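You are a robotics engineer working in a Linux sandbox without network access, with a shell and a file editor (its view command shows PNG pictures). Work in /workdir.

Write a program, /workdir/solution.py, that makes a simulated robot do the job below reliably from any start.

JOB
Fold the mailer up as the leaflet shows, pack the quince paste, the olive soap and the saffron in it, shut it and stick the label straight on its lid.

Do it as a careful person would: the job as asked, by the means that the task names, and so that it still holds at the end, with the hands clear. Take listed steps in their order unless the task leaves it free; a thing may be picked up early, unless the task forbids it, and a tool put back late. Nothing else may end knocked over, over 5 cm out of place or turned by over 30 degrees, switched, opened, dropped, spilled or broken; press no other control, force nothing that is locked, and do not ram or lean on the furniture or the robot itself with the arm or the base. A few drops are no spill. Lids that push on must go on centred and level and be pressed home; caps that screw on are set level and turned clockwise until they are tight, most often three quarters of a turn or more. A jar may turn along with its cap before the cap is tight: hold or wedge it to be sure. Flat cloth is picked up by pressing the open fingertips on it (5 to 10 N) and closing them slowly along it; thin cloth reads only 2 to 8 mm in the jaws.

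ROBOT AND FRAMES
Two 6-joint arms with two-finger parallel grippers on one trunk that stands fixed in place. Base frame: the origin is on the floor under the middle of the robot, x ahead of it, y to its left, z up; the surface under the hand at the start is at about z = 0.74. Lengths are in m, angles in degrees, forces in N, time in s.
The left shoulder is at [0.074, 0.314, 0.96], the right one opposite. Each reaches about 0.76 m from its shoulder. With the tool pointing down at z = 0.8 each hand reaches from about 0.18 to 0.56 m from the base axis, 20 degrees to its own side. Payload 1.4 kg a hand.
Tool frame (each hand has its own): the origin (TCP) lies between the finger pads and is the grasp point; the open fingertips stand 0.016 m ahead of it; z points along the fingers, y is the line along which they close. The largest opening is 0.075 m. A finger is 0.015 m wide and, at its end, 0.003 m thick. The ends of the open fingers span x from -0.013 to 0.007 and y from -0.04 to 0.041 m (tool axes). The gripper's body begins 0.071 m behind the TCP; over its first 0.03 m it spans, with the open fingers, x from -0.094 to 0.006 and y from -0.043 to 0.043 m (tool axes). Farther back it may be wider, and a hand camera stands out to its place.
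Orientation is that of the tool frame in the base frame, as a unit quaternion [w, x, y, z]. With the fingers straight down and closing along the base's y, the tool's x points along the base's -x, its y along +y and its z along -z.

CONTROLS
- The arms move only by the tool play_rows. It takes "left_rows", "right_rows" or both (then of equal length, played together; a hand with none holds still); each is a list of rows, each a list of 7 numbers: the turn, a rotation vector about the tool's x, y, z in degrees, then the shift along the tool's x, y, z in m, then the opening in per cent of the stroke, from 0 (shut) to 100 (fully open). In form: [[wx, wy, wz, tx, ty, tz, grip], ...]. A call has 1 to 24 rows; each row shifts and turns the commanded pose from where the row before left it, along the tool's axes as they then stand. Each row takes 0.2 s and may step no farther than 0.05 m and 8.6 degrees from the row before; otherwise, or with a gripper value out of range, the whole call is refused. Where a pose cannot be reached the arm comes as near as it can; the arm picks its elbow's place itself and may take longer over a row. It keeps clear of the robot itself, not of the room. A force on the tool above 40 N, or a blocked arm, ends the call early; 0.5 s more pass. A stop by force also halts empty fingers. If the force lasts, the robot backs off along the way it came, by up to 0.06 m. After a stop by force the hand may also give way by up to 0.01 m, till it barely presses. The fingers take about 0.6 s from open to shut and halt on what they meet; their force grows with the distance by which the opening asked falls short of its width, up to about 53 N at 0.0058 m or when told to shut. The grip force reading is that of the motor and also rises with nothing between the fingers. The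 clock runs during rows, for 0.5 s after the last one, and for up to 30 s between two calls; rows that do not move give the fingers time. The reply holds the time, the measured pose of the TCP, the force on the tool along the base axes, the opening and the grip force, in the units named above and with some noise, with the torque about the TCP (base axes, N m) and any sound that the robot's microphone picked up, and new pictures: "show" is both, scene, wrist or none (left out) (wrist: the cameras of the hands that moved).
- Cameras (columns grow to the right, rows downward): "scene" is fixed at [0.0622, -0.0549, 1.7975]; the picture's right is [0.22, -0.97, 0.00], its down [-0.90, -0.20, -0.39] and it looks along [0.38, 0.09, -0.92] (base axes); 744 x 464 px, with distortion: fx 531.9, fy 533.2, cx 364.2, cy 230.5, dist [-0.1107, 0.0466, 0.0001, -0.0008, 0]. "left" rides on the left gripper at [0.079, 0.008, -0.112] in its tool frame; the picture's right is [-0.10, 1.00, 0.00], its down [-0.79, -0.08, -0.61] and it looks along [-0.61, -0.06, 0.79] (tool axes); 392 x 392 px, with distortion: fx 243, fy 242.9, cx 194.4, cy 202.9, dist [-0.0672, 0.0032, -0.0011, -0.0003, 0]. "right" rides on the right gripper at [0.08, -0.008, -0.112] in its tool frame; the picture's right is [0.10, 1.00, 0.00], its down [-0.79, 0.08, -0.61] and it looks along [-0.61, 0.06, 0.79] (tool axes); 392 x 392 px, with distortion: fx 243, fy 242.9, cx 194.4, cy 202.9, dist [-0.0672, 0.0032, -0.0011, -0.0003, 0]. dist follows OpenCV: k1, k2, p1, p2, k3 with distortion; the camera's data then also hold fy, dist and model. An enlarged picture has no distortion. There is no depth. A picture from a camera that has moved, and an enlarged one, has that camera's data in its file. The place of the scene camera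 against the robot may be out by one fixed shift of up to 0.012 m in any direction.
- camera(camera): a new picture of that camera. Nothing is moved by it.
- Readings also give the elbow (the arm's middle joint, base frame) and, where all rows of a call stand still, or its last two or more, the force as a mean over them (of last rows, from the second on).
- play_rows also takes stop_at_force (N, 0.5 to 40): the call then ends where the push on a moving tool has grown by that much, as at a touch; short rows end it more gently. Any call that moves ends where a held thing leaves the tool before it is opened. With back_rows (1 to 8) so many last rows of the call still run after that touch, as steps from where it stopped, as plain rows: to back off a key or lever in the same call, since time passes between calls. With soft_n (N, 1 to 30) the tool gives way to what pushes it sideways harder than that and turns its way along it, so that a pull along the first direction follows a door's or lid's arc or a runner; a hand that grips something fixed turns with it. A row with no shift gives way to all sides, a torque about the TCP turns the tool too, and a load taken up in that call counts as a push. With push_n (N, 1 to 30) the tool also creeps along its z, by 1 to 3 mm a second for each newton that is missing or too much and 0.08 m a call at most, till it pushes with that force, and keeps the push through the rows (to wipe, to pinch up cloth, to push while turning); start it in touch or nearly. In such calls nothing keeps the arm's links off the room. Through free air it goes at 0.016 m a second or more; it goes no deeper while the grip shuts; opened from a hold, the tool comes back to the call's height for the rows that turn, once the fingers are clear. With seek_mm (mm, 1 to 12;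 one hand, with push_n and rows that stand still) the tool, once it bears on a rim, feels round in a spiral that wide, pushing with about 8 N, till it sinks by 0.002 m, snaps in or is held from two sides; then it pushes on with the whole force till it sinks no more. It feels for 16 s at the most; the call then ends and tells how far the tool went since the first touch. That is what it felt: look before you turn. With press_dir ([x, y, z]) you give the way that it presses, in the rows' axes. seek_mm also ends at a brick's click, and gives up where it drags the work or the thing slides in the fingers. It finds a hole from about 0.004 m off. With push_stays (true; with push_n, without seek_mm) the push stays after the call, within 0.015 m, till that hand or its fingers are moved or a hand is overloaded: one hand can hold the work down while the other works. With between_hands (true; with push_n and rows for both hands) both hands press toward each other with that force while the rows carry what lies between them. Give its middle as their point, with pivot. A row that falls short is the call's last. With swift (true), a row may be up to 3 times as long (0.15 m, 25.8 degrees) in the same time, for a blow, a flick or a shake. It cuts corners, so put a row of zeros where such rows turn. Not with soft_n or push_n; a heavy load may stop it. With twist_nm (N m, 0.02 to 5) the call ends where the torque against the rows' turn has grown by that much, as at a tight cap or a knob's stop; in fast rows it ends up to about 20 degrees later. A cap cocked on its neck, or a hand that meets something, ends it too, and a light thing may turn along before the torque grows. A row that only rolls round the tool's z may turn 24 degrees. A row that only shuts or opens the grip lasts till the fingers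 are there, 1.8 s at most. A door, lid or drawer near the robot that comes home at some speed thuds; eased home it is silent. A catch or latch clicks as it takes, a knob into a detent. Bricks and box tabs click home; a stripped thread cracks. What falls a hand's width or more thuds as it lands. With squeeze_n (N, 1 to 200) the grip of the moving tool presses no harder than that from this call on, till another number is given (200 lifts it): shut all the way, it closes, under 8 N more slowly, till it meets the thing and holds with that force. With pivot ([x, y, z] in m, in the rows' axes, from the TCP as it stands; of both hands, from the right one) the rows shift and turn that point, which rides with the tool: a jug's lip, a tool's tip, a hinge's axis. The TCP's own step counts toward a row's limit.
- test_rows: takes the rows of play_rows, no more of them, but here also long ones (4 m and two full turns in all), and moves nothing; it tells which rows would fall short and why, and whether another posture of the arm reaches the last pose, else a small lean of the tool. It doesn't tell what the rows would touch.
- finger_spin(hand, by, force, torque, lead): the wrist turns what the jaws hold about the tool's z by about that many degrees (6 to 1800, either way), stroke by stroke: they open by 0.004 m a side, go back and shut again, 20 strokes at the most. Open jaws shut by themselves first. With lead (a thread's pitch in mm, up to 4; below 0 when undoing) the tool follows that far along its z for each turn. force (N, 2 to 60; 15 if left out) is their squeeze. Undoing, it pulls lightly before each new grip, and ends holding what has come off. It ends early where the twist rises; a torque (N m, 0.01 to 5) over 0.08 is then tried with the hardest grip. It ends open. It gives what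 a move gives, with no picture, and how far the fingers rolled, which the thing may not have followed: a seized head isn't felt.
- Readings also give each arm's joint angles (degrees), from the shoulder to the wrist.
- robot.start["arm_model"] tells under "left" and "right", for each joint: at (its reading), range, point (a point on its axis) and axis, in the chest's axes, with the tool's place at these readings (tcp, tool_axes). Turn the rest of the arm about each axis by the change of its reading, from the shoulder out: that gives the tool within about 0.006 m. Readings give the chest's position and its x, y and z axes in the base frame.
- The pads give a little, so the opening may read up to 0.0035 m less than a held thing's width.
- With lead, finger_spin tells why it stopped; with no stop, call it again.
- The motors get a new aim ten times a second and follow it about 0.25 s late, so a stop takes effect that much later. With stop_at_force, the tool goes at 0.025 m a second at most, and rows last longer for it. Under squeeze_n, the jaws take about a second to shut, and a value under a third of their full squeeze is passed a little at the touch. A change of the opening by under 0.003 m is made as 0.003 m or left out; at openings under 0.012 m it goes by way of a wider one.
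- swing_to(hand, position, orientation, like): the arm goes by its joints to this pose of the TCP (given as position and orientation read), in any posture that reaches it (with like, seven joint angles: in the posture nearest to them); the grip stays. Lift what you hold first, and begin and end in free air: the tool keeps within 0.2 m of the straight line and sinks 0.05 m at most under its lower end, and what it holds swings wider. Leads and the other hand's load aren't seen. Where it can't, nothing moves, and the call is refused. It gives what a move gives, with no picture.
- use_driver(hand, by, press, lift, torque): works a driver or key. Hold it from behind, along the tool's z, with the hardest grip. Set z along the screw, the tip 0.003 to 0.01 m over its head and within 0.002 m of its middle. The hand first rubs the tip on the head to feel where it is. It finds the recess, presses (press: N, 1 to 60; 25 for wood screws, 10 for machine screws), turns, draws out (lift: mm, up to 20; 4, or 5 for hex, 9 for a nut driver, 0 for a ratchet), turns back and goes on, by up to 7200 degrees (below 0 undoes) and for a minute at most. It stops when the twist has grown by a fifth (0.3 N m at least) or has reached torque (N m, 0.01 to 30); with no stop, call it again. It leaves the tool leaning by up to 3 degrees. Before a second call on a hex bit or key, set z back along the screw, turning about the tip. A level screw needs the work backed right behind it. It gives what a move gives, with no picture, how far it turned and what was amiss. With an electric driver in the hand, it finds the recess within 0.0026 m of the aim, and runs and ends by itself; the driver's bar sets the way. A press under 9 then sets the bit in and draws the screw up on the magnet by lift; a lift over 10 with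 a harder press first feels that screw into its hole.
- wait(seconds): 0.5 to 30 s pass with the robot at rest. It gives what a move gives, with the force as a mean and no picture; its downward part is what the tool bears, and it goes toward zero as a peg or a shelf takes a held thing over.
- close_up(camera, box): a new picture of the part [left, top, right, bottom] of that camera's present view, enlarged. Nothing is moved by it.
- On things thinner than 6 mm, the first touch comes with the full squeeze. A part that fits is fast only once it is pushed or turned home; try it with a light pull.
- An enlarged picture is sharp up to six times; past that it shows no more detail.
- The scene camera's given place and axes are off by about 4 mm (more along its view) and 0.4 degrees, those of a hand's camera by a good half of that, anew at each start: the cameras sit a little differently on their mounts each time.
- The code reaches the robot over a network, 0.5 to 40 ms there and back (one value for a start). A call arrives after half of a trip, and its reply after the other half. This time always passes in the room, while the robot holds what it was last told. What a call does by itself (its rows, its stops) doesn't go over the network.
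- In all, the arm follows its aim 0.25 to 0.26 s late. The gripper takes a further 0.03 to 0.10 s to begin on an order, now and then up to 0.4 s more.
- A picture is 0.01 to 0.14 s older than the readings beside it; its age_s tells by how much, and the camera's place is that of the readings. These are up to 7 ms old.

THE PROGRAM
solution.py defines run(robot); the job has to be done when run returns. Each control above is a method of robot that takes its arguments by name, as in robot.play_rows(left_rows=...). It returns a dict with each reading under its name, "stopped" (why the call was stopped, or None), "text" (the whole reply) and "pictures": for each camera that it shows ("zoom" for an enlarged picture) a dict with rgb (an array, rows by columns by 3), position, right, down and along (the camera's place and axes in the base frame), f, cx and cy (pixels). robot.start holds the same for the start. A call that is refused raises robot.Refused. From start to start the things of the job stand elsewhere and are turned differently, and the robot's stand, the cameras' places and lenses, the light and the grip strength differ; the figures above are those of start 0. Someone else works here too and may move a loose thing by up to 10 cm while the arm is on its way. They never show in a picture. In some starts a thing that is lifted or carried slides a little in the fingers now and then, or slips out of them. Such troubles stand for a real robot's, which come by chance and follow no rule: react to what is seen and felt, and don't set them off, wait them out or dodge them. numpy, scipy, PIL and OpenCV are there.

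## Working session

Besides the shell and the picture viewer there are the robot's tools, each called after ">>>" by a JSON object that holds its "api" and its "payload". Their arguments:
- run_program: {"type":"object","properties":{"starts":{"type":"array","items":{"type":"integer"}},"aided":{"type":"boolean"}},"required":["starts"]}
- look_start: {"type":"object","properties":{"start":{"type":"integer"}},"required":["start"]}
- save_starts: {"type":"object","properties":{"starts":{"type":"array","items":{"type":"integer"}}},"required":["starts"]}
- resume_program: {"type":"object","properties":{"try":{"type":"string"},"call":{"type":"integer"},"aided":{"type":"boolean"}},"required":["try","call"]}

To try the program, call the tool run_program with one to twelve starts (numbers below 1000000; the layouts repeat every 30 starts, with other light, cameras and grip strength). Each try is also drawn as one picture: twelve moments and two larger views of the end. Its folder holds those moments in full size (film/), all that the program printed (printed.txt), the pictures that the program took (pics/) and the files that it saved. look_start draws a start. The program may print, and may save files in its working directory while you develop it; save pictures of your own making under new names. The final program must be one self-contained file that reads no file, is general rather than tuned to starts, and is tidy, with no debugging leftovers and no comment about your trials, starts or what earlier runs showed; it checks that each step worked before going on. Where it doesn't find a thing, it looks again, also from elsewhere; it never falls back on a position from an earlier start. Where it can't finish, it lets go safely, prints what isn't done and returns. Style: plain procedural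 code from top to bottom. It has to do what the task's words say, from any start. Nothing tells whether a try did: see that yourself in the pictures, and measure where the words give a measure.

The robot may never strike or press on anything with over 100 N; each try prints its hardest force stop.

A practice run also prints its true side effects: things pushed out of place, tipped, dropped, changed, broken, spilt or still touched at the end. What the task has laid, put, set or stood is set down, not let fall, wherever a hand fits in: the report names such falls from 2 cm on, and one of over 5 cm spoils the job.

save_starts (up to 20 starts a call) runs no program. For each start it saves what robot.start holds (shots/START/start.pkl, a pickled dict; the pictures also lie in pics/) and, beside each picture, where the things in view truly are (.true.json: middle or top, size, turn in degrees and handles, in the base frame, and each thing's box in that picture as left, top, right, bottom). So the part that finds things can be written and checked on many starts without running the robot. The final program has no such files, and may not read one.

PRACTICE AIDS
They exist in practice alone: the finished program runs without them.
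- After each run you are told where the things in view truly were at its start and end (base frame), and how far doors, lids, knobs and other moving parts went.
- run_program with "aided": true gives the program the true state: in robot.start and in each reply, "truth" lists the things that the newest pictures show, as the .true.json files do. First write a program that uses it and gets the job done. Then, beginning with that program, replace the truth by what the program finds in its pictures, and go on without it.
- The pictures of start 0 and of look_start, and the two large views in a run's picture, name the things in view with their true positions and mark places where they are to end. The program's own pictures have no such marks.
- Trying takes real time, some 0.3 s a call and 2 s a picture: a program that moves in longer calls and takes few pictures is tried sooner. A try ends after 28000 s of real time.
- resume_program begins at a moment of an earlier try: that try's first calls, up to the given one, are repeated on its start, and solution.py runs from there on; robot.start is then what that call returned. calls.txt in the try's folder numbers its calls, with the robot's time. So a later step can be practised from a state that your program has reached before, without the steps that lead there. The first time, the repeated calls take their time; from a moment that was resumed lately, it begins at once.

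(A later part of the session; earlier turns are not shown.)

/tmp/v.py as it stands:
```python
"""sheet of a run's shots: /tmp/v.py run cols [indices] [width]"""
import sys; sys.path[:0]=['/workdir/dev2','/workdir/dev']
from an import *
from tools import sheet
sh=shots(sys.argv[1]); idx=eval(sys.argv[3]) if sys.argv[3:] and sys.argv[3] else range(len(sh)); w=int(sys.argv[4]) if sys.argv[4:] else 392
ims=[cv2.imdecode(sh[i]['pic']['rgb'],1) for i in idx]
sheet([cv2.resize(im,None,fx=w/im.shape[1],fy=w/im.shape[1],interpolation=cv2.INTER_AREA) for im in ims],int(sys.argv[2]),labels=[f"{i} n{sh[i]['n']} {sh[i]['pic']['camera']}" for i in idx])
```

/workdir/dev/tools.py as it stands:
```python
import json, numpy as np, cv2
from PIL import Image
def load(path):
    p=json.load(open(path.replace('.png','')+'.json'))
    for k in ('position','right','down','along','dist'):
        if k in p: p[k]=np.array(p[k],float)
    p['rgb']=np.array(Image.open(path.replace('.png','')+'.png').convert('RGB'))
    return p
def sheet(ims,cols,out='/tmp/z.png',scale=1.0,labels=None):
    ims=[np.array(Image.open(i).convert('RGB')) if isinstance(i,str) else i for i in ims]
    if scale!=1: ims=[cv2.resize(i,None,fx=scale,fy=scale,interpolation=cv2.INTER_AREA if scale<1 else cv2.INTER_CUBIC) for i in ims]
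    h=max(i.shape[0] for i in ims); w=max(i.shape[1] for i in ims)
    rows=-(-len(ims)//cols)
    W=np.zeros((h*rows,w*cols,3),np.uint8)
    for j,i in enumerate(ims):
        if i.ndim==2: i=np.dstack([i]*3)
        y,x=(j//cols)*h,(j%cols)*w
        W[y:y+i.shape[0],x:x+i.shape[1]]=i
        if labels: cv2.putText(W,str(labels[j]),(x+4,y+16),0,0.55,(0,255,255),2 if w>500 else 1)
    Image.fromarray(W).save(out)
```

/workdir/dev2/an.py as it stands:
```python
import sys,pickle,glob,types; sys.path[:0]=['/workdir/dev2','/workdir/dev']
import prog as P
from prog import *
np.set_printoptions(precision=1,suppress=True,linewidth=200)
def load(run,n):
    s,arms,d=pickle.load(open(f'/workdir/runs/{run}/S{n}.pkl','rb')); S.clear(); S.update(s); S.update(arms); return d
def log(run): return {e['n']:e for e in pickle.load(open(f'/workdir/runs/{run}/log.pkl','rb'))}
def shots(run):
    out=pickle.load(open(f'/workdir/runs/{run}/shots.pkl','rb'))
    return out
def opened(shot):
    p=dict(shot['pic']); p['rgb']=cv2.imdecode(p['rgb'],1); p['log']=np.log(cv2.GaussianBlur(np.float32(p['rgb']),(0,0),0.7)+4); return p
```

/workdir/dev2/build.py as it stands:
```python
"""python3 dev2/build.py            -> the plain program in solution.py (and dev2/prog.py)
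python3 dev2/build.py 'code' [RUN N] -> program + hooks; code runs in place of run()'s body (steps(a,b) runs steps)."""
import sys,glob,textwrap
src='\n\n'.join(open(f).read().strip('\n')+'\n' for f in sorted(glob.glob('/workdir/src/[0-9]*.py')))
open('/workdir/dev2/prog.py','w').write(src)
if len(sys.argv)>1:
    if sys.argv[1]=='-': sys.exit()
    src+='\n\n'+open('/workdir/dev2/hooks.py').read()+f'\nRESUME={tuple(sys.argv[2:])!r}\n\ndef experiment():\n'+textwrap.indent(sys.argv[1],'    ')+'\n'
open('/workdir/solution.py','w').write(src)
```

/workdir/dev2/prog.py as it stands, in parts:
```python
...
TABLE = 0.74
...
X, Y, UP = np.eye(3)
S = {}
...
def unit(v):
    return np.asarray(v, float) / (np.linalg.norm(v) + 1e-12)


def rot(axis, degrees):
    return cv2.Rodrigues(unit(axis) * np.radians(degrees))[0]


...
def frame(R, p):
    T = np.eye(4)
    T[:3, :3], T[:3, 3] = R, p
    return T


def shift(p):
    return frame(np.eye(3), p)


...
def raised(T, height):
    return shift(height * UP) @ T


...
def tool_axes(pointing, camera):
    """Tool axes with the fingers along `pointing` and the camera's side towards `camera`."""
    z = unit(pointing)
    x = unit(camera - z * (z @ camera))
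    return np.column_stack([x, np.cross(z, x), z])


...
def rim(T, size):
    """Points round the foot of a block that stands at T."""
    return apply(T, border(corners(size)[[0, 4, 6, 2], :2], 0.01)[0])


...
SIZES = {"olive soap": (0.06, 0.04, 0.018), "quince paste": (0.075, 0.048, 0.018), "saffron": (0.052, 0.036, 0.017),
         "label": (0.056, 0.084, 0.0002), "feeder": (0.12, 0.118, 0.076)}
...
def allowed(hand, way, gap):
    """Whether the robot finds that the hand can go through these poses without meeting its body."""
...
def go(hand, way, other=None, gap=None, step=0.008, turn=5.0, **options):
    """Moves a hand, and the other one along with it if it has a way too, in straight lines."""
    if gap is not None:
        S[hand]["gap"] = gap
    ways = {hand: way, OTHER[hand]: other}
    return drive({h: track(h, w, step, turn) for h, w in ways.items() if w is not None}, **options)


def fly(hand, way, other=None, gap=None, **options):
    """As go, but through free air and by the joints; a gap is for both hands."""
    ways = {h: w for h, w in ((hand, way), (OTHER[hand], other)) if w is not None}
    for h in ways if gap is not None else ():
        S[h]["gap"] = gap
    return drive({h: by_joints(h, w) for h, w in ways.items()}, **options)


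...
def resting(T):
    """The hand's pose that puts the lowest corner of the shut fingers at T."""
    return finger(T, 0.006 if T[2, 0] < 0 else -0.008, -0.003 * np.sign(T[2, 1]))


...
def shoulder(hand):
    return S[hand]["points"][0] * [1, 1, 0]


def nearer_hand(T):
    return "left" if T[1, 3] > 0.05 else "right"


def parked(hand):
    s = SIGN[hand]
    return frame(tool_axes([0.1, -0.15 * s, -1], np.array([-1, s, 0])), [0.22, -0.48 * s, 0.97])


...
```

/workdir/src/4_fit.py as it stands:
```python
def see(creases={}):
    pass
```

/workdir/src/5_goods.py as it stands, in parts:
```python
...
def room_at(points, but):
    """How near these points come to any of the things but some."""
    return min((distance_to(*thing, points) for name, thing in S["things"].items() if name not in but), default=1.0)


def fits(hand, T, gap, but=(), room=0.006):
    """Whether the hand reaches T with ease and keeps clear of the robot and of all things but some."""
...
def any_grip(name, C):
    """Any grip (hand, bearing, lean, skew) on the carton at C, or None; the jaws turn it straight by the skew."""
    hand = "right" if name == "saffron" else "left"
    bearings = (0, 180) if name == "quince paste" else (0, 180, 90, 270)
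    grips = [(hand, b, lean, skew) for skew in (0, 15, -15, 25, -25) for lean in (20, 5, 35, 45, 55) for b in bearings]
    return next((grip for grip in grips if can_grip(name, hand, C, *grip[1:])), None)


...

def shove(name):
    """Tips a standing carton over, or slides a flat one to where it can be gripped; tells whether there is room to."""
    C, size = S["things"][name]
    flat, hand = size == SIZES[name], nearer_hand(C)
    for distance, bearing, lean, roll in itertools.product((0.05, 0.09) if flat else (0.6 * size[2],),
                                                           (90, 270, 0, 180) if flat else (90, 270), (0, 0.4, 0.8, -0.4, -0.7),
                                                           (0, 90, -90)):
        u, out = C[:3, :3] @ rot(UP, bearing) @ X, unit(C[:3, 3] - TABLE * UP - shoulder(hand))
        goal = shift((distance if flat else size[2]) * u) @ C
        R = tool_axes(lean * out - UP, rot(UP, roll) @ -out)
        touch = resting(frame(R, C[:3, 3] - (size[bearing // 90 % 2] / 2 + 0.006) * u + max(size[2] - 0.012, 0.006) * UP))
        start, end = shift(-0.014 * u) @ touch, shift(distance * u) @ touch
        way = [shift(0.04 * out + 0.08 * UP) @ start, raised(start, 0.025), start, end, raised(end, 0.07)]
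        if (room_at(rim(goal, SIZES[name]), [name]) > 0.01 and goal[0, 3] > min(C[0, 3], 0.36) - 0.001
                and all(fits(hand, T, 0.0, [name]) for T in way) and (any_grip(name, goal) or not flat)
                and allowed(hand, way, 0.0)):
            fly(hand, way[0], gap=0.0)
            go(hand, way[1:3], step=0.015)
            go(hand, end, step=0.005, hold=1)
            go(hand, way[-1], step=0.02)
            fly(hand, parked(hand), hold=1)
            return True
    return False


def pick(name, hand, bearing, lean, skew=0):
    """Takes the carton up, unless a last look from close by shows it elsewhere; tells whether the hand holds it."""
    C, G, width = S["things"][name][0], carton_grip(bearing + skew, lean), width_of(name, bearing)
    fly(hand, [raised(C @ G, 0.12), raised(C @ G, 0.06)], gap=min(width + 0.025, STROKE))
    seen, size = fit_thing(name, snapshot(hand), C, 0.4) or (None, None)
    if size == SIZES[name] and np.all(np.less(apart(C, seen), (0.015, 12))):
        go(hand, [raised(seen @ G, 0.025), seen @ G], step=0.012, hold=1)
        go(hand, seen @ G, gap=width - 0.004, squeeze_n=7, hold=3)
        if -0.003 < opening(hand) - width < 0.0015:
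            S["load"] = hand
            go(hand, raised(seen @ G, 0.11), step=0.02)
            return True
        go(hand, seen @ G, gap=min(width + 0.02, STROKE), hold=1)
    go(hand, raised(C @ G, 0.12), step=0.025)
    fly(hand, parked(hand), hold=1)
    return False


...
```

>>> {"api": "resume_program", "payload": {"try": "086_start25", "call": 81, "aided": true}}

```text
start 25: the program ran to its end; ended at 81 s after 80 calls; force stops 0; side effects: none; picture: runs/092_start25/film.png
truly, at the start (base frame, m): mailer middle [0.35, 0.046, 0.741], turned -58.0 degrees; quince paste middle [0.22, 0.32, 0.749], turned -96.0 degrees; mailer inside top [0.353, 0.049, 0.743], turned -58.0 degrees; olive soap middle [0.446, 0.321, 0.749], turned 20.0 degrees; saffron middle [0.386, -0.241, 0.748], turned 13.0 degrees; label middle [0.53, -0.228, 0.815], turned -73.0 degrees; mailer left back ear middle [0.362, 0.188, 0.741], turned to 0.0 degrees (shut 90.0, open 0.0); mailer right front ear middle [0.338, -0.095, 0.741], turned to -0.0 degrees (shut 90.0, open 0.0); mailer left outer wall middle [0.283, 0.154, 0.741], turned to -0.0 degrees (shut 90.0, open 0.0); mailer left wall top middle [0.265, 0.184, 0.741], turned to 0.0 degrees (shut 90.0, open 0.0); mailer left lid wing middle [0.44, 0.227, 0.741], turned to 0.0 degrees (shut 90.0, open 0.0); mailer left inner wall middle [0.246, 0.214, 0.741], turned to 0.0 degrees (shut 90.0, open 0.0); mailer right outer wall middle [0.416, -0.061, 0.741], turned to -0.0 degrees (shut 90.0, open 0.0); mailer front wall middle [0.277, 0.001, 0.741], turned to 0.0 degrees (shut 90.0, open 0.0); mailer right wall top middle [0.435, -0.091, 0.741], turned to 0.0 degrees (shut 90.0, open 0.0);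 mailer back wall middle [0.424, 0.092, 0.741], turned to -0.0 degrees (shut 90.0, open 0.0)
truly, at the end (base frame, m): mailer middle [0.35, 0.046, 0.741], turned -58.0 degrees; quince paste middle [0.22, 0.32, 0.749], turned -96.0 degrees; mailer inside top [0.353, 0.049, 0.743], turned -58.0 degrees; olive soap middle [0.381, 0.493, 0.749], turned 31.0 degrees; saffron middle [0.386, -0.241, 0.748], turned 13.0 degrees; label middle [0.53, -0.228, 0.815], turned -73.0 degrees; mailer left inner wall middle [0.246, 0.214, 0.741], turned to 0.0 degrees (shut 90.0, open 0.0); mailer left wall top middle [0.265, 0.184, 0.741], turned to 0.0 degrees (shut 90.0, open 0.0); mailer left back ear middle [0.362, 0.188, 0.741], turned to 0.0 degrees (shut 90.0, open 0.0); mailer left outer wall middle [0.283, 0.154, 0.741], turned to -0.0 degrees (shut 90.0, open 0.0); mailer left lid wing middle [0.44, 0.227, 0.741], turned to 0.0 degrees (shut 90.0, open 0.0)
truly, parts that move: mailer left back ear turns from 90 (shut) to 0 (open) degrees: 0 at the start, 0 to 0 on the way, 0 at the end; mailer right front ear turns from 90 (shut) to 0 (open) degrees: -0 at the start, -0 to -0 on the way, -0 at the end; mailer left outer wall turns from 90 (shut) to 0 (open) degrees: -0 at the start, -0 to -0 on the way, -0 at the end; mailer left wall top turns from 90 (shut) to 0 (open) degrees: 0 at the start, 0 to 0 on the way, 0 at the end; mailer left lid wing turns from 90 (shut) to 0 (open) degrees: 0 at the start, 0 to 0 on the way, 0 at the end; mailer left inner wall turns from 90 (shut) to 0 (open) degrees: 0 at the start, 0 to 0 on the way, 0 at the end; mailer right outer wall turns from 90 (shut) to 0 (open) degrees: -0 at the start, -0 to -0 on the way, -0 at the end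; mailer front wall turns from 90 (shut) to 0 (open) degrees: 0 at the start, 0 to 0 on the way, 0 at the end
```

```bash
cd /workdir; /tmp/s "" 26 200
```

```text
## runs/092_start25
(212,317,82.4) [-3.7 -5.3 -6.9]
grip b0 skew0 -20:n,0 0:n,0 20:n,0 40:n,0
grip b0 skew25 -20:n,0 0:n,0 20:n,0 40:-,0
grip b0 skew-25 -20:Y,0 0:n,0 20:n,0 40:n,0
grip b180 skew0 -20:n,0 0:n,0 20:n,0 40:-,0
grip b180 skew25 -20:n,0 0:n,0 20:n,0 40:n,0
grip b180 skew-25 -20:n,0 0:n,0 20:-,0 40:-,0
push x-0.04 roll0 0:n,0 -0.25:n,0 -0.5:n,0 -0.8:n,1
push x-0.04 roll60 0:n,0 -0.25:n,0 -0.5:n,0 -0.8:n,1
push x-0.04 roll-60 0:n,0 -0.25:n,0 -0.5:n,0 -0.8:n,1
push x-0.04 roll90 0:n,0 -0.25:n,0 -0.5:n,1 -0.8:n,1
push x-0.04 roll-90 0:n,0 -0.25:n,0 -0.5:n,1 -0.8:n,1
push x-0.03 roll0 0:n,0 -0.25:n,0 -0.5:Y,0 -0.8:Y,1
push x-0.03 roll60 0:n,0 -0.25:n,0 -0.5:n,0 -0.8:n,1
push x-0.03 roll-60 0:n,0 -0.25:n,0 -0.5:n,0 -0.8:n,1
push x-0.03 roll90 0:n,0 -0.25:n,1 -0.5:n,1 -0.8:n,1
push x-0.03 roll-90 0:n,0 -0.25:n,1 -0.5:n,1 -0.8:n,1
push x0 roll0 0:n,0 -0.25:Y,0 -0.5:Y,1 -0.8:Y,1
push x0 roll60 0:n,0 -0.25:Y,0 -0.5:Y,1 -0.8:Y,1
push x0 roll-60 0:n,0 -0.25:n,0 -0.5:Y,1 -0.8:Y,1
push x0 roll90 0:n,1 -0.25:n,1 -0.5:Y,1 -0.8:Y,1
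push x0 roll-90 0:n,1 -0.25:n,1 -0.5:Y,1 -0.8:Y,1
== end @161 77s real 11s cpu 2s M(347,47,-58.3) t0 mine[-0.0,0.0,-0.0] 
```

```bash
cd /workdir; python3 - <<'E'
s=open('src/5_goods.py').read()
old=s[s.index('def shove('):s.index('def pick(')]
new='''def shove(name):
    """Tips a standing carton over, or draws a flat one by its top to where it can be gripped; tells whether there is room."""
    C, size = S["things"][name]
    flat, hand = size == SIZES[name], nearer_hand(C)
    out = unit(C[:3, 3] - TABLE * UP - shoulder(hand))
    moves = [distance * rot(UP, bearing) @ X for distance in (0.06, 0.1) for bearing in (0, 45, -45, 90, -90, 135, -135, 180)]
    for move in moves if flat else (size[2] * C[:3, 1], -size[2] * C[:3, 1]):
        goal, u = shift(move) @ C, unit(move)
        if room_at(rim(goal, SIZES[name]), [name]) < 0.01 or goal[0, 3] < min(C[0, 3], 0.36) or flat and not any_grip(name, goal):
            continue
        for lean, roll in itertools.product((0, 0.4, 0.8, -0.5, -0.8), (0, 90, -90)):
            spot = size[2] * UP if flat else (size[2] - 0.012) * UP - (size[1] / 2 + 0.02) * u
            start = resting(frame(tool_axes(lean * out - UP, rot(UP, roll) @ -out), C[:3, 3] + spot))
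            end = shift(move if flat else 0.6 * move + 0.014 * u) @ start
            way = [shift(0.04 * out + 0.08 * UP) @ start, raised(start, 0.012), start, end, raised(end, 0.07)]
            if all(fits(hand, T, 0.0, [name]) for T in way) and allowed(hand, way, 0.0):
                down, along = -4 * flat * UP, 2 * flat * S["M"][:3, :3].T @ u
                fly(hand, way[0], gap=0.0)
                go(hand, [way[1], start, (start, down), (start, down + along), (end, down + along)], step=0.006, hold=1)
                go(hand, [end, way[-1]], step=0.02)
                fly(hand, parked(hand), hold=1)
                return True
    return False


'''
s=s.replace(old,new)
open('src/5_goods.py','w').write(s)
E
python3 dev2/build.py "steps(1,2)" 086_start25 81
```

```text
(no output)
```

>>> {"api": "resume_program", "payload": {"try": "086_start25", "call": 81, "aided": true}}

```text
start 25: the program ran to its end; ended at 116 s after 59 calls; force stops 0; side effects: none; picture: runs/093_start25/film.png
truly, at the start (base frame, m): mailer middle [0.35, 0.046, 0.741], turned -58.0 degrees; quince paste middle [0.22, 0.32, 0.749], turned -96.0 degrees; mailer inside top [0.353, 0.049, 0.743], turned -58.0 degrees; olive soap middle [0.446, 0.321, 0.749], turned 20.0 degrees; saffron middle [0.386, -0.241, 0.748], turned 13.0 degrees; label middle [0.53, -0.228, 0.815], turned -73.0 degrees; mailer left back ear middle [0.362, 0.188, 0.741], turned to 0.0 degrees (shut 90.0, open 0.0); mailer right front ear middle [0.338, -0.095, 0.741], turned to -0.0 degrees (shut 90.0, open 0.0); mailer left outer wall middle [0.283, 0.154, 0.741], turned to -0.0 degrees (shut 90.0, open 0.0); mailer left wall top middle [0.265, 0.184, 0.741], turned to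 0.0 degrees (shut 90.0, open 0.0); mailer left lid wing middle [0.44, 0.227, 0.741], turned to 0.0 degrees (shut 90.0, open 0.0); mailer left inner wall middle [0.246, 0.214, 0.741], turned to 0.0 degrees (shut 90.0, open 0.0); mailer right outer wall middle [0.416, -0.061, 0.741], turned to -0.0 degrees (shut 90.0, open 0.0); mailer front wall middle [0.277, 0.001, 0.741], turned to 0.0 degrees (shut 90.0, open 0.0); mailer right wall top middle [0.435, -0.091, 0.741], turned to 0.0 degrees (shut 90.0, open 0.0); mailer back wall middle [0.424, 0.092, 0.741], turned to -0.0 degrees (shut 90.0, open 0.0)
truly, at the end (base frame, m): mailer middle [0.35, 0.046, 0.741], turned -58.0 degrees; quince paste middle [0.479, 0.49, 0.749], turned -125.0 degrees; mailer inside top [0.353, 0.049, 0.743], turned -58.0 degrees; olive soap middle [0.381, 0.493, 0.749], turned 31.0 degrees; saffron middle [0.386, -0.241, 0.748], turned 13.0 degrees; label middle [0.53, -0.228, 0.815], turned -73.0 degrees; mailer left inner wall middle [0.246, 0.214, 0.741], turned to 0.0 degrees (shut 90.0, open 0.0); mailer left wall top middle [0.265, 0.184, 0.741], turned to 0.0 degrees (shut 90.0, open 0.0); mailer left back ear middle [0.362, 0.188, 0.741], turned to 0.0 degrees (shut 90.0, open 0.0); mailer left outer wall middle [0.283, 0.154, 0.741], turned to -0.0 degrees (shut 90.0, open 0.0); mailer left lid wing middle [0.44, 0.227, 0.741], turned to 0.0 degrees (shut 90.0, open 0.0)
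truly, parts that move: mailer left back ear turns from 90 (shut) to 0 (open) degrees: 0 at the start, 0 to 0 on the way, 0 at the end; mailer right front ear turns from 90 (shut) to 0 (open) degrees: -0 at the start, -0 to -0 on the way, -0 at the end; mailer left outer wall turns from 90 (shut) to 0 (open) degrees: -0 at the start, -0 to -0 on the way, -0 at the end; mailer left wall top turns from 90 (shut) to 0 (open) degrees: 0 at the start, 0 to 0 on the way, 0 at the end; mailer left lid wing turns from 90 (shut) to 0 (open) degrees: 0 at the start, 0 to 0 on the way, 0 at the end; mailer left inner wall turns from 90 (shut) to 0 (open) degrees: 0 at the start, 0 to 0 on the way, 0 at the end; mailer right outer wall turns from 90 (shut) to 0 (open) degrees: -0 at the start, -0 to -0 on the way, -0 at the end; mailer front wall turns from 90 (shut) to 0 (open) degrees: 0 at the start, 0 to 0 on the way, 0 at the end
```

```bash
cd /workdir; /tmp/s "" 26 200; /tmp/c shove | head -8
```

```text
## runs/093_start25
== 1 clear_table @81 77s real 0s cpu 0s
.find(label) @81-83 77s (525,-226,-73.3) off[-1.5,0.3,0.1]
.find(olive soap) @83-85 77s (378,492,32.2) off[-2.7,-1.2,1.6]
.find(quince paste) @85-87 77s (219,319,83.7) off[2.8,0.8,-180.0]
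.find(saffron) @87-89 77s (381,-239,12.6) off[0.4,0.9,-0.0]
  ?? 91 ['set_aside:1028', 'wrapper:1787', 'shove:981'] left hand would fall short: row 14..(row 14: the arm would meet the robot's body; short by 0.025 m and 0.0 degrees; another posture of the arm r
  ?? 92 ['set_aside:1028', 'wrapper:1787', 'shove:981'] left hand would fall short: row 11 (row 11: the arm would meet the robot's body; short by 0.02 m and 0.0 degrees; another posture of the arm rea
.shove(quince paste) @89-103 92s True (276,324,-97.3) in box[-272.2,85.2,-39.0] z0.749 t0
.find(olive soap) @103-105 92s (378,492,32.2) off[-2.7,-1.2,1.6]
.find(quince paste) @105-107 92s (277,321,82.7) off[2.4,0.7,-179.9]
.find(saffron) @107-109 92s (381,-239,12.6) off[0.4,0.9,-0.0]
.pick(quince paste,left,0,20,0) @112-122 105s True (276,325,-98.3) in box[-273.1,85.7,-40.0] z0.861 t1
.find(olive soap) @134-136 115s (380,491,31.0) off[-2.3,-2.8,0.3]
.find(quince paste) @136-138 115s (477,489,56.2) off[2.2,0.1,-178.4]
.find(saffron) @138-140 115s (381,-239,12.6) off[0.4,0.9,-0.0]
== end @140 115s real 50s cpu 3s M(347,47,-58.3) t0 mine[-0.0,0.0,-0.0] 
95 81s :983 |l p[-285,59,101] e[-2,-4,1] F[-2,-2,1] g44 |M(347,47,-58.3) t0 mine[-0.0,0.0,-0.0] 
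97 86s :984 |l p[-283,54,18] e[0,3,-2] F[-3,-3,4] g0 |M(347,47,-58.3) t0 mine[-0.0,0.0,-0.0] 
99 88s :984 |l p[-268,79,18] e[-1,2,-2] F[-2,-3,6] g0 |M(347,47,-58.3) t0 mine[-0.0,0.0,-0.0] 
101 90s :985 |l p[-268,79,92] e[-1,2,2] F[-1,-1,-1] g0 |M(347,47,-58.3) t0 mine[-0.0,0.0,-0.0] 
103 92s :986 |l p[-436,119,231] e[-1,0,2] F[-1,1,0] g0 |M(347,47,-58.3) t0 mine[-0.0,0.0,-0.0] 
```

```bash
cd /workdir; python3 - <<'E'
import sys; sys.path[:0]=['dev2']
from an import *
for r in ('086_start10','086_start15'):
    sh=shots(r)
    print(r,[ (i,s['fn'][-2][:14] if len(s['fn'])>1 else '',list(s['ask'])[-1:] ) for i,s in enumerate(sh) if 'see' in s['fn'] and s['pic']['camera']=='scene' and (i==0 or 'see' not in sh[i-1]['fn'] or sh[i-1]['ask']!=s['ask'] or sh[i-1]['n']<s['n']-3)])
E
```

```text
086_start10 [(37, 'see', ['front']), (41, 'see', ['tuck']), (44, 'see', ['tuck']), (47, 'see', ['front']), (50, 'see', ['front']), (53, 'see', ['right front ear']), (56, 'see', ['right back ear']), (59, 'see', ['right front ear']), (61, 'see', ['lid']), (64, 'see', ['front']), (68, 'see', ['left front ear']), (71, 'see', ['left back ear']), (74, 'see', ['left front ear']), (76, 'see', ['lid']), (79, 'see', ['front']), (85, 'see', []), (91, 'see', []), (97, 'see', []), (101, 'see', ['front']), (105, 'see', ['left wing']), (108, 'see', ['front']), (112, 'see', ['right wing']), (115, 'see', ['lid'])]
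086_start15 [(80, 'see', ['front']), (84, 'see', ['tuck']), (87, 'see', ['tuck']), (90, 'see', ['front']), (93, 'see', ['front']), (96, 'see', ['right front ear']), (99, 'see', ['right back ear']), (102, 'see', ['right front ear']), (104, 'see', ['lid']), (107, 'see', ['front']), (111, 'see', ['left front ear']), (114, 'see', ['left back ear']), (116, 'see', ['left back ear']), (118, 'see', ['left front ear']), (120, 'see', ['lid']), (123, 'see', ['front']), (129, 'see', []), (135, 'see', []), (142, 'see', []), (146, 'see', ['front']), (150, 'see', ['left wing']), (153, 'see', ['front']), (157, 'see', ['right wing']), (160, 'see', ['lid'])]
```

```bash
cd /workdir; python3 /tmp/v.py 086_start10 4 "[37,41,44,47,50,53,56,59,61,64,71,76,79,97,105,108,112,115]" 420; cp /tmp/z.png /tmp/z1.png; python3 /tmp/v.py 086_start15 4 "[80,84,87,90,93,96,99,102,104,107,114,120,123,142,150,153,157,160]" 420
```

```text
(no output)
```

View /tmp/z1.png

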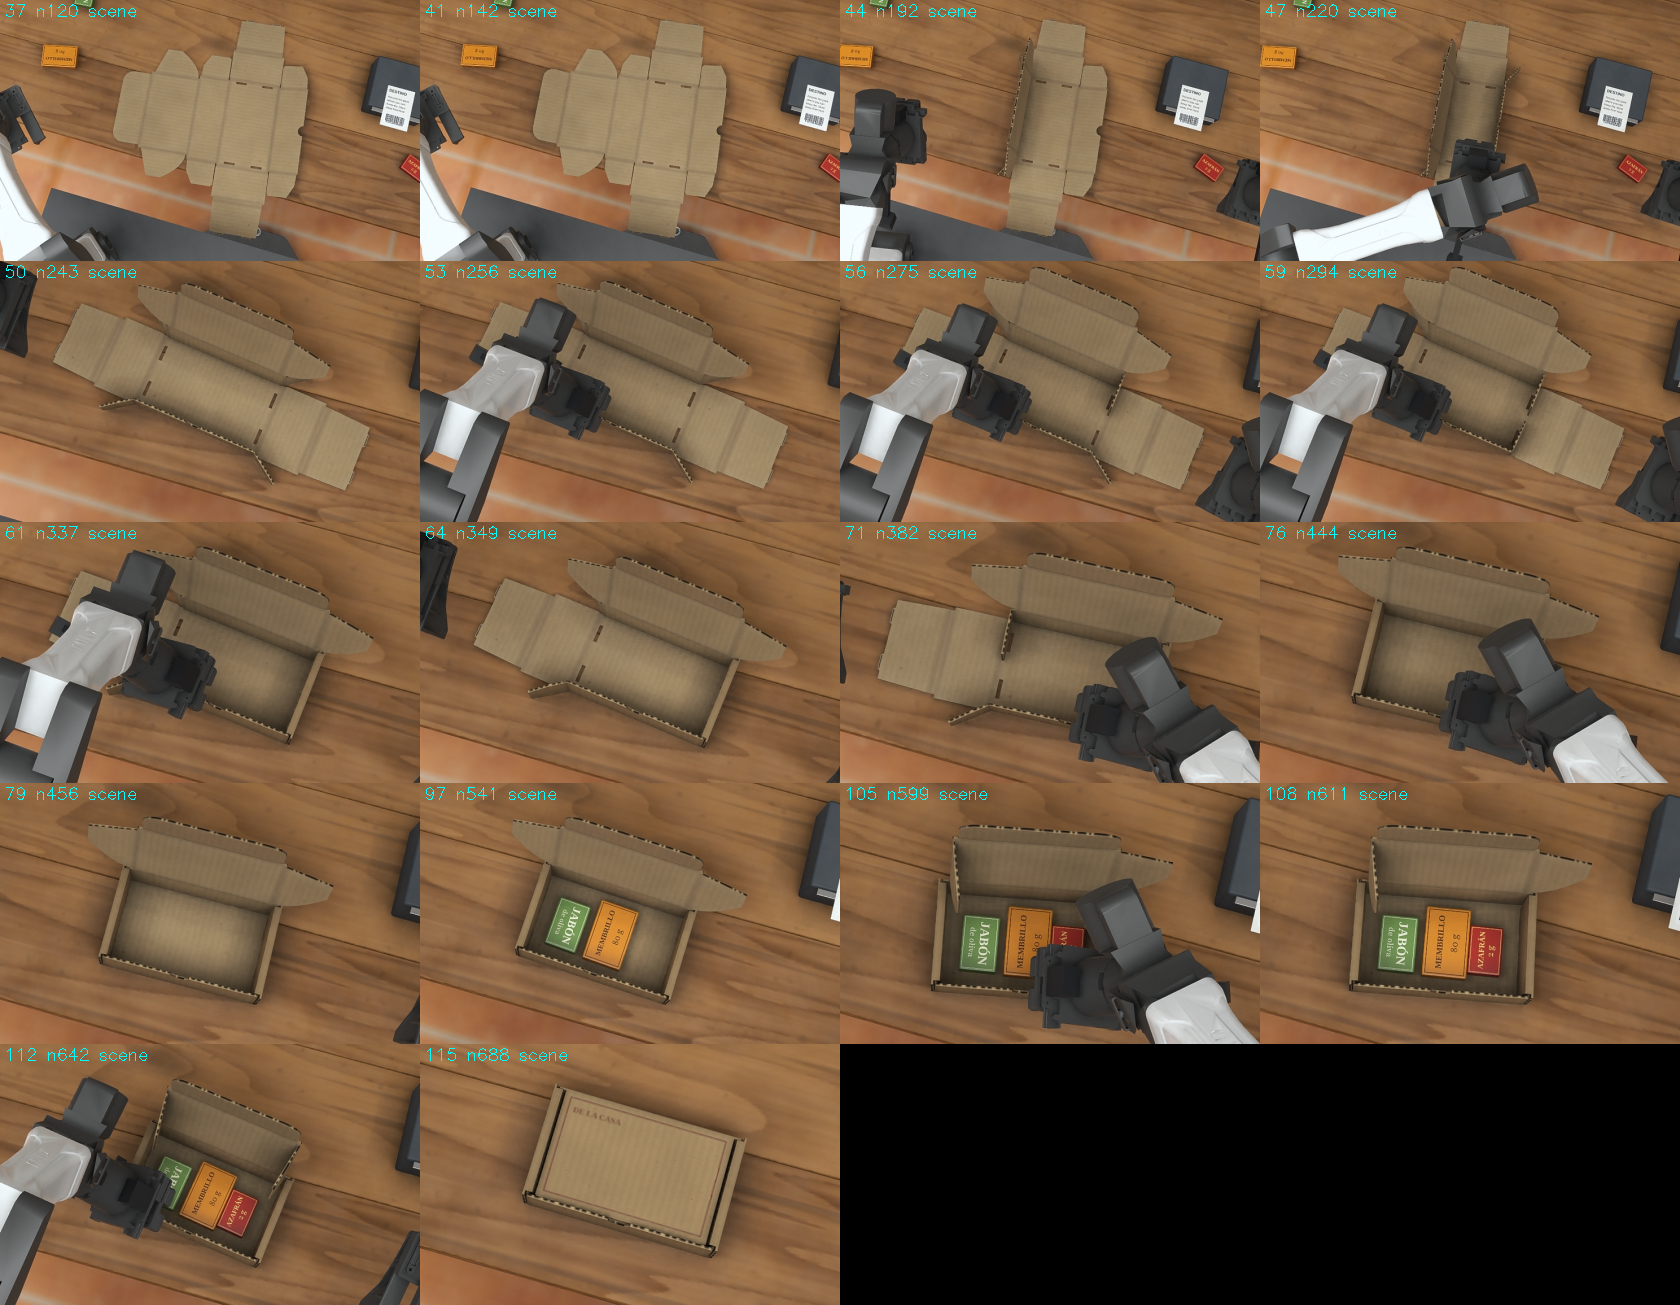

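View /tmp/z.png

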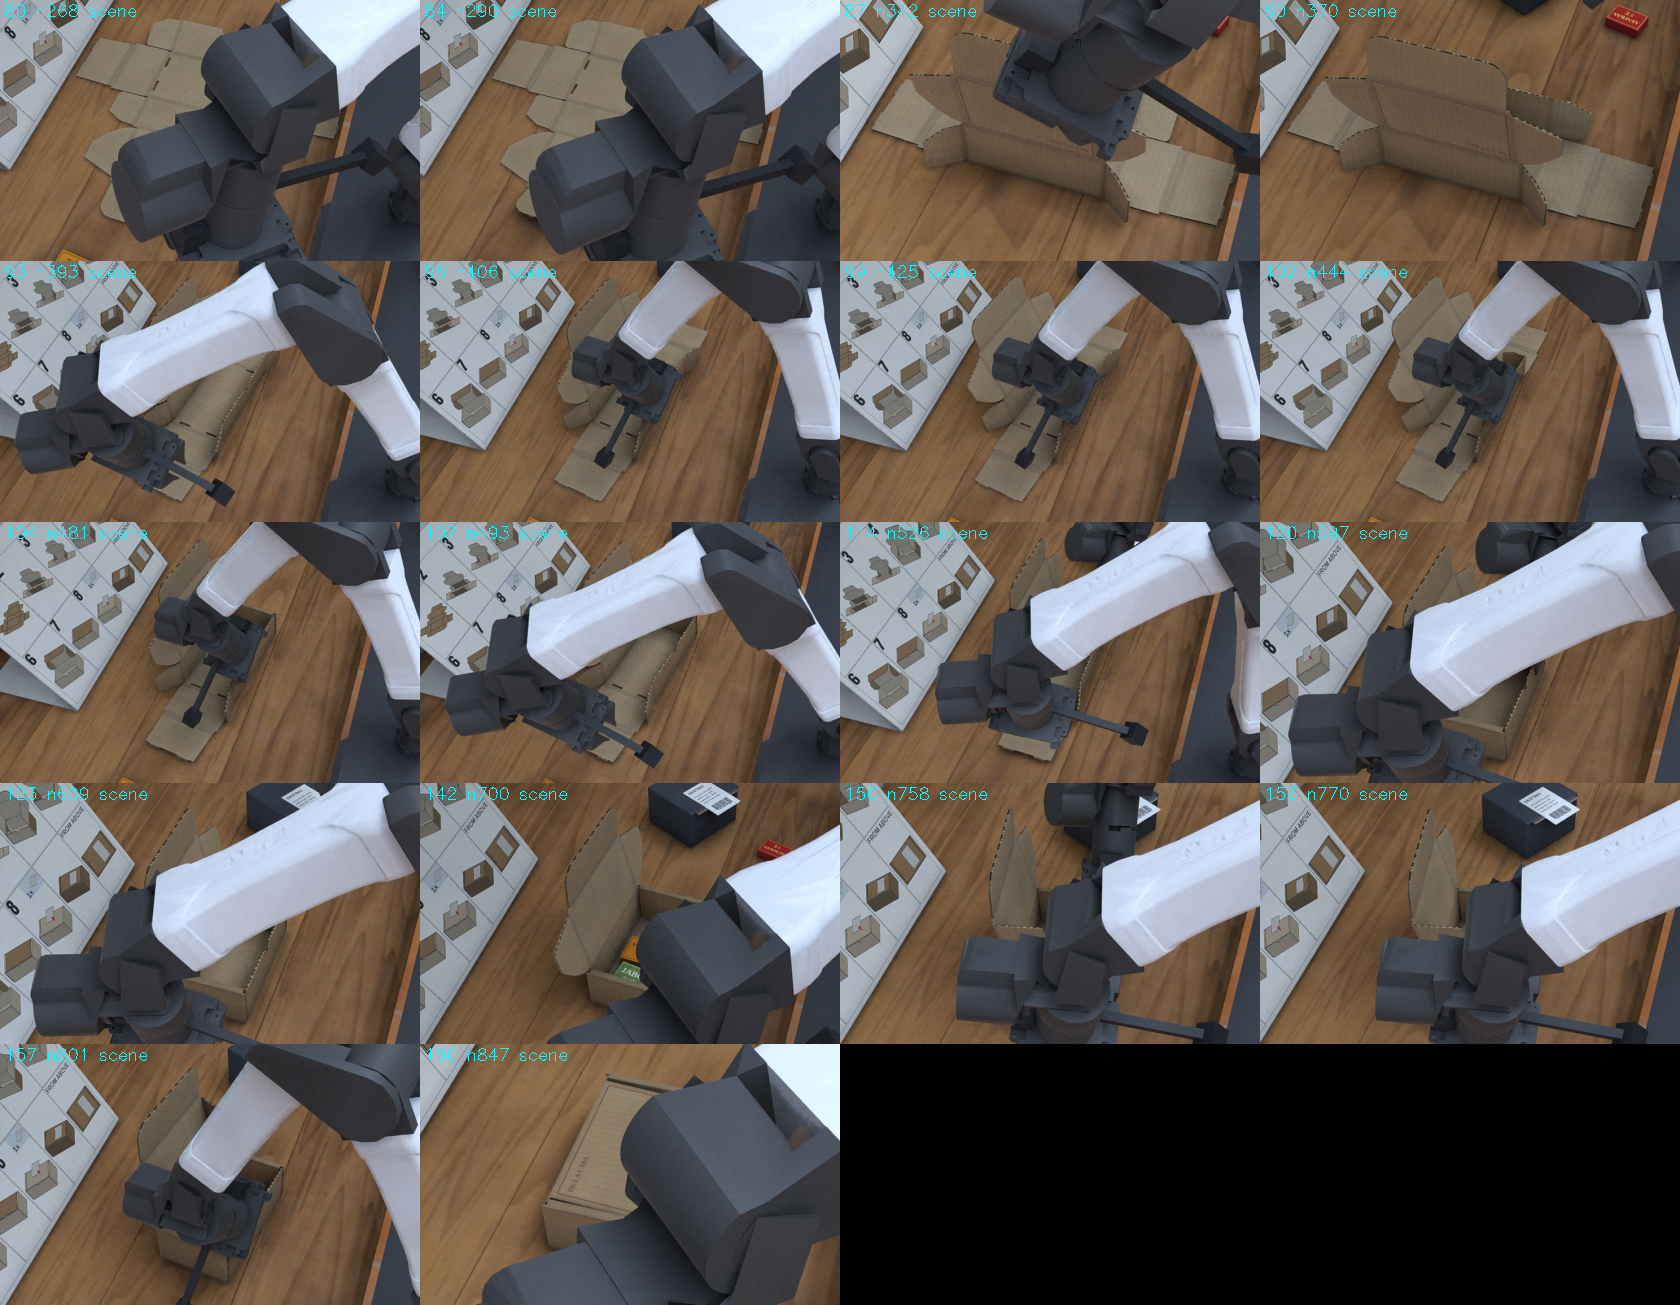

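```bash
cd /workdir; python3 /tmp/v.py 086_start15 6 "[88,89,91,92,94,95,97,100,103,105,108,109,112,115,119,121,124,125,147,148,151,154,155,158]" 290
```

```text
(no output)
```

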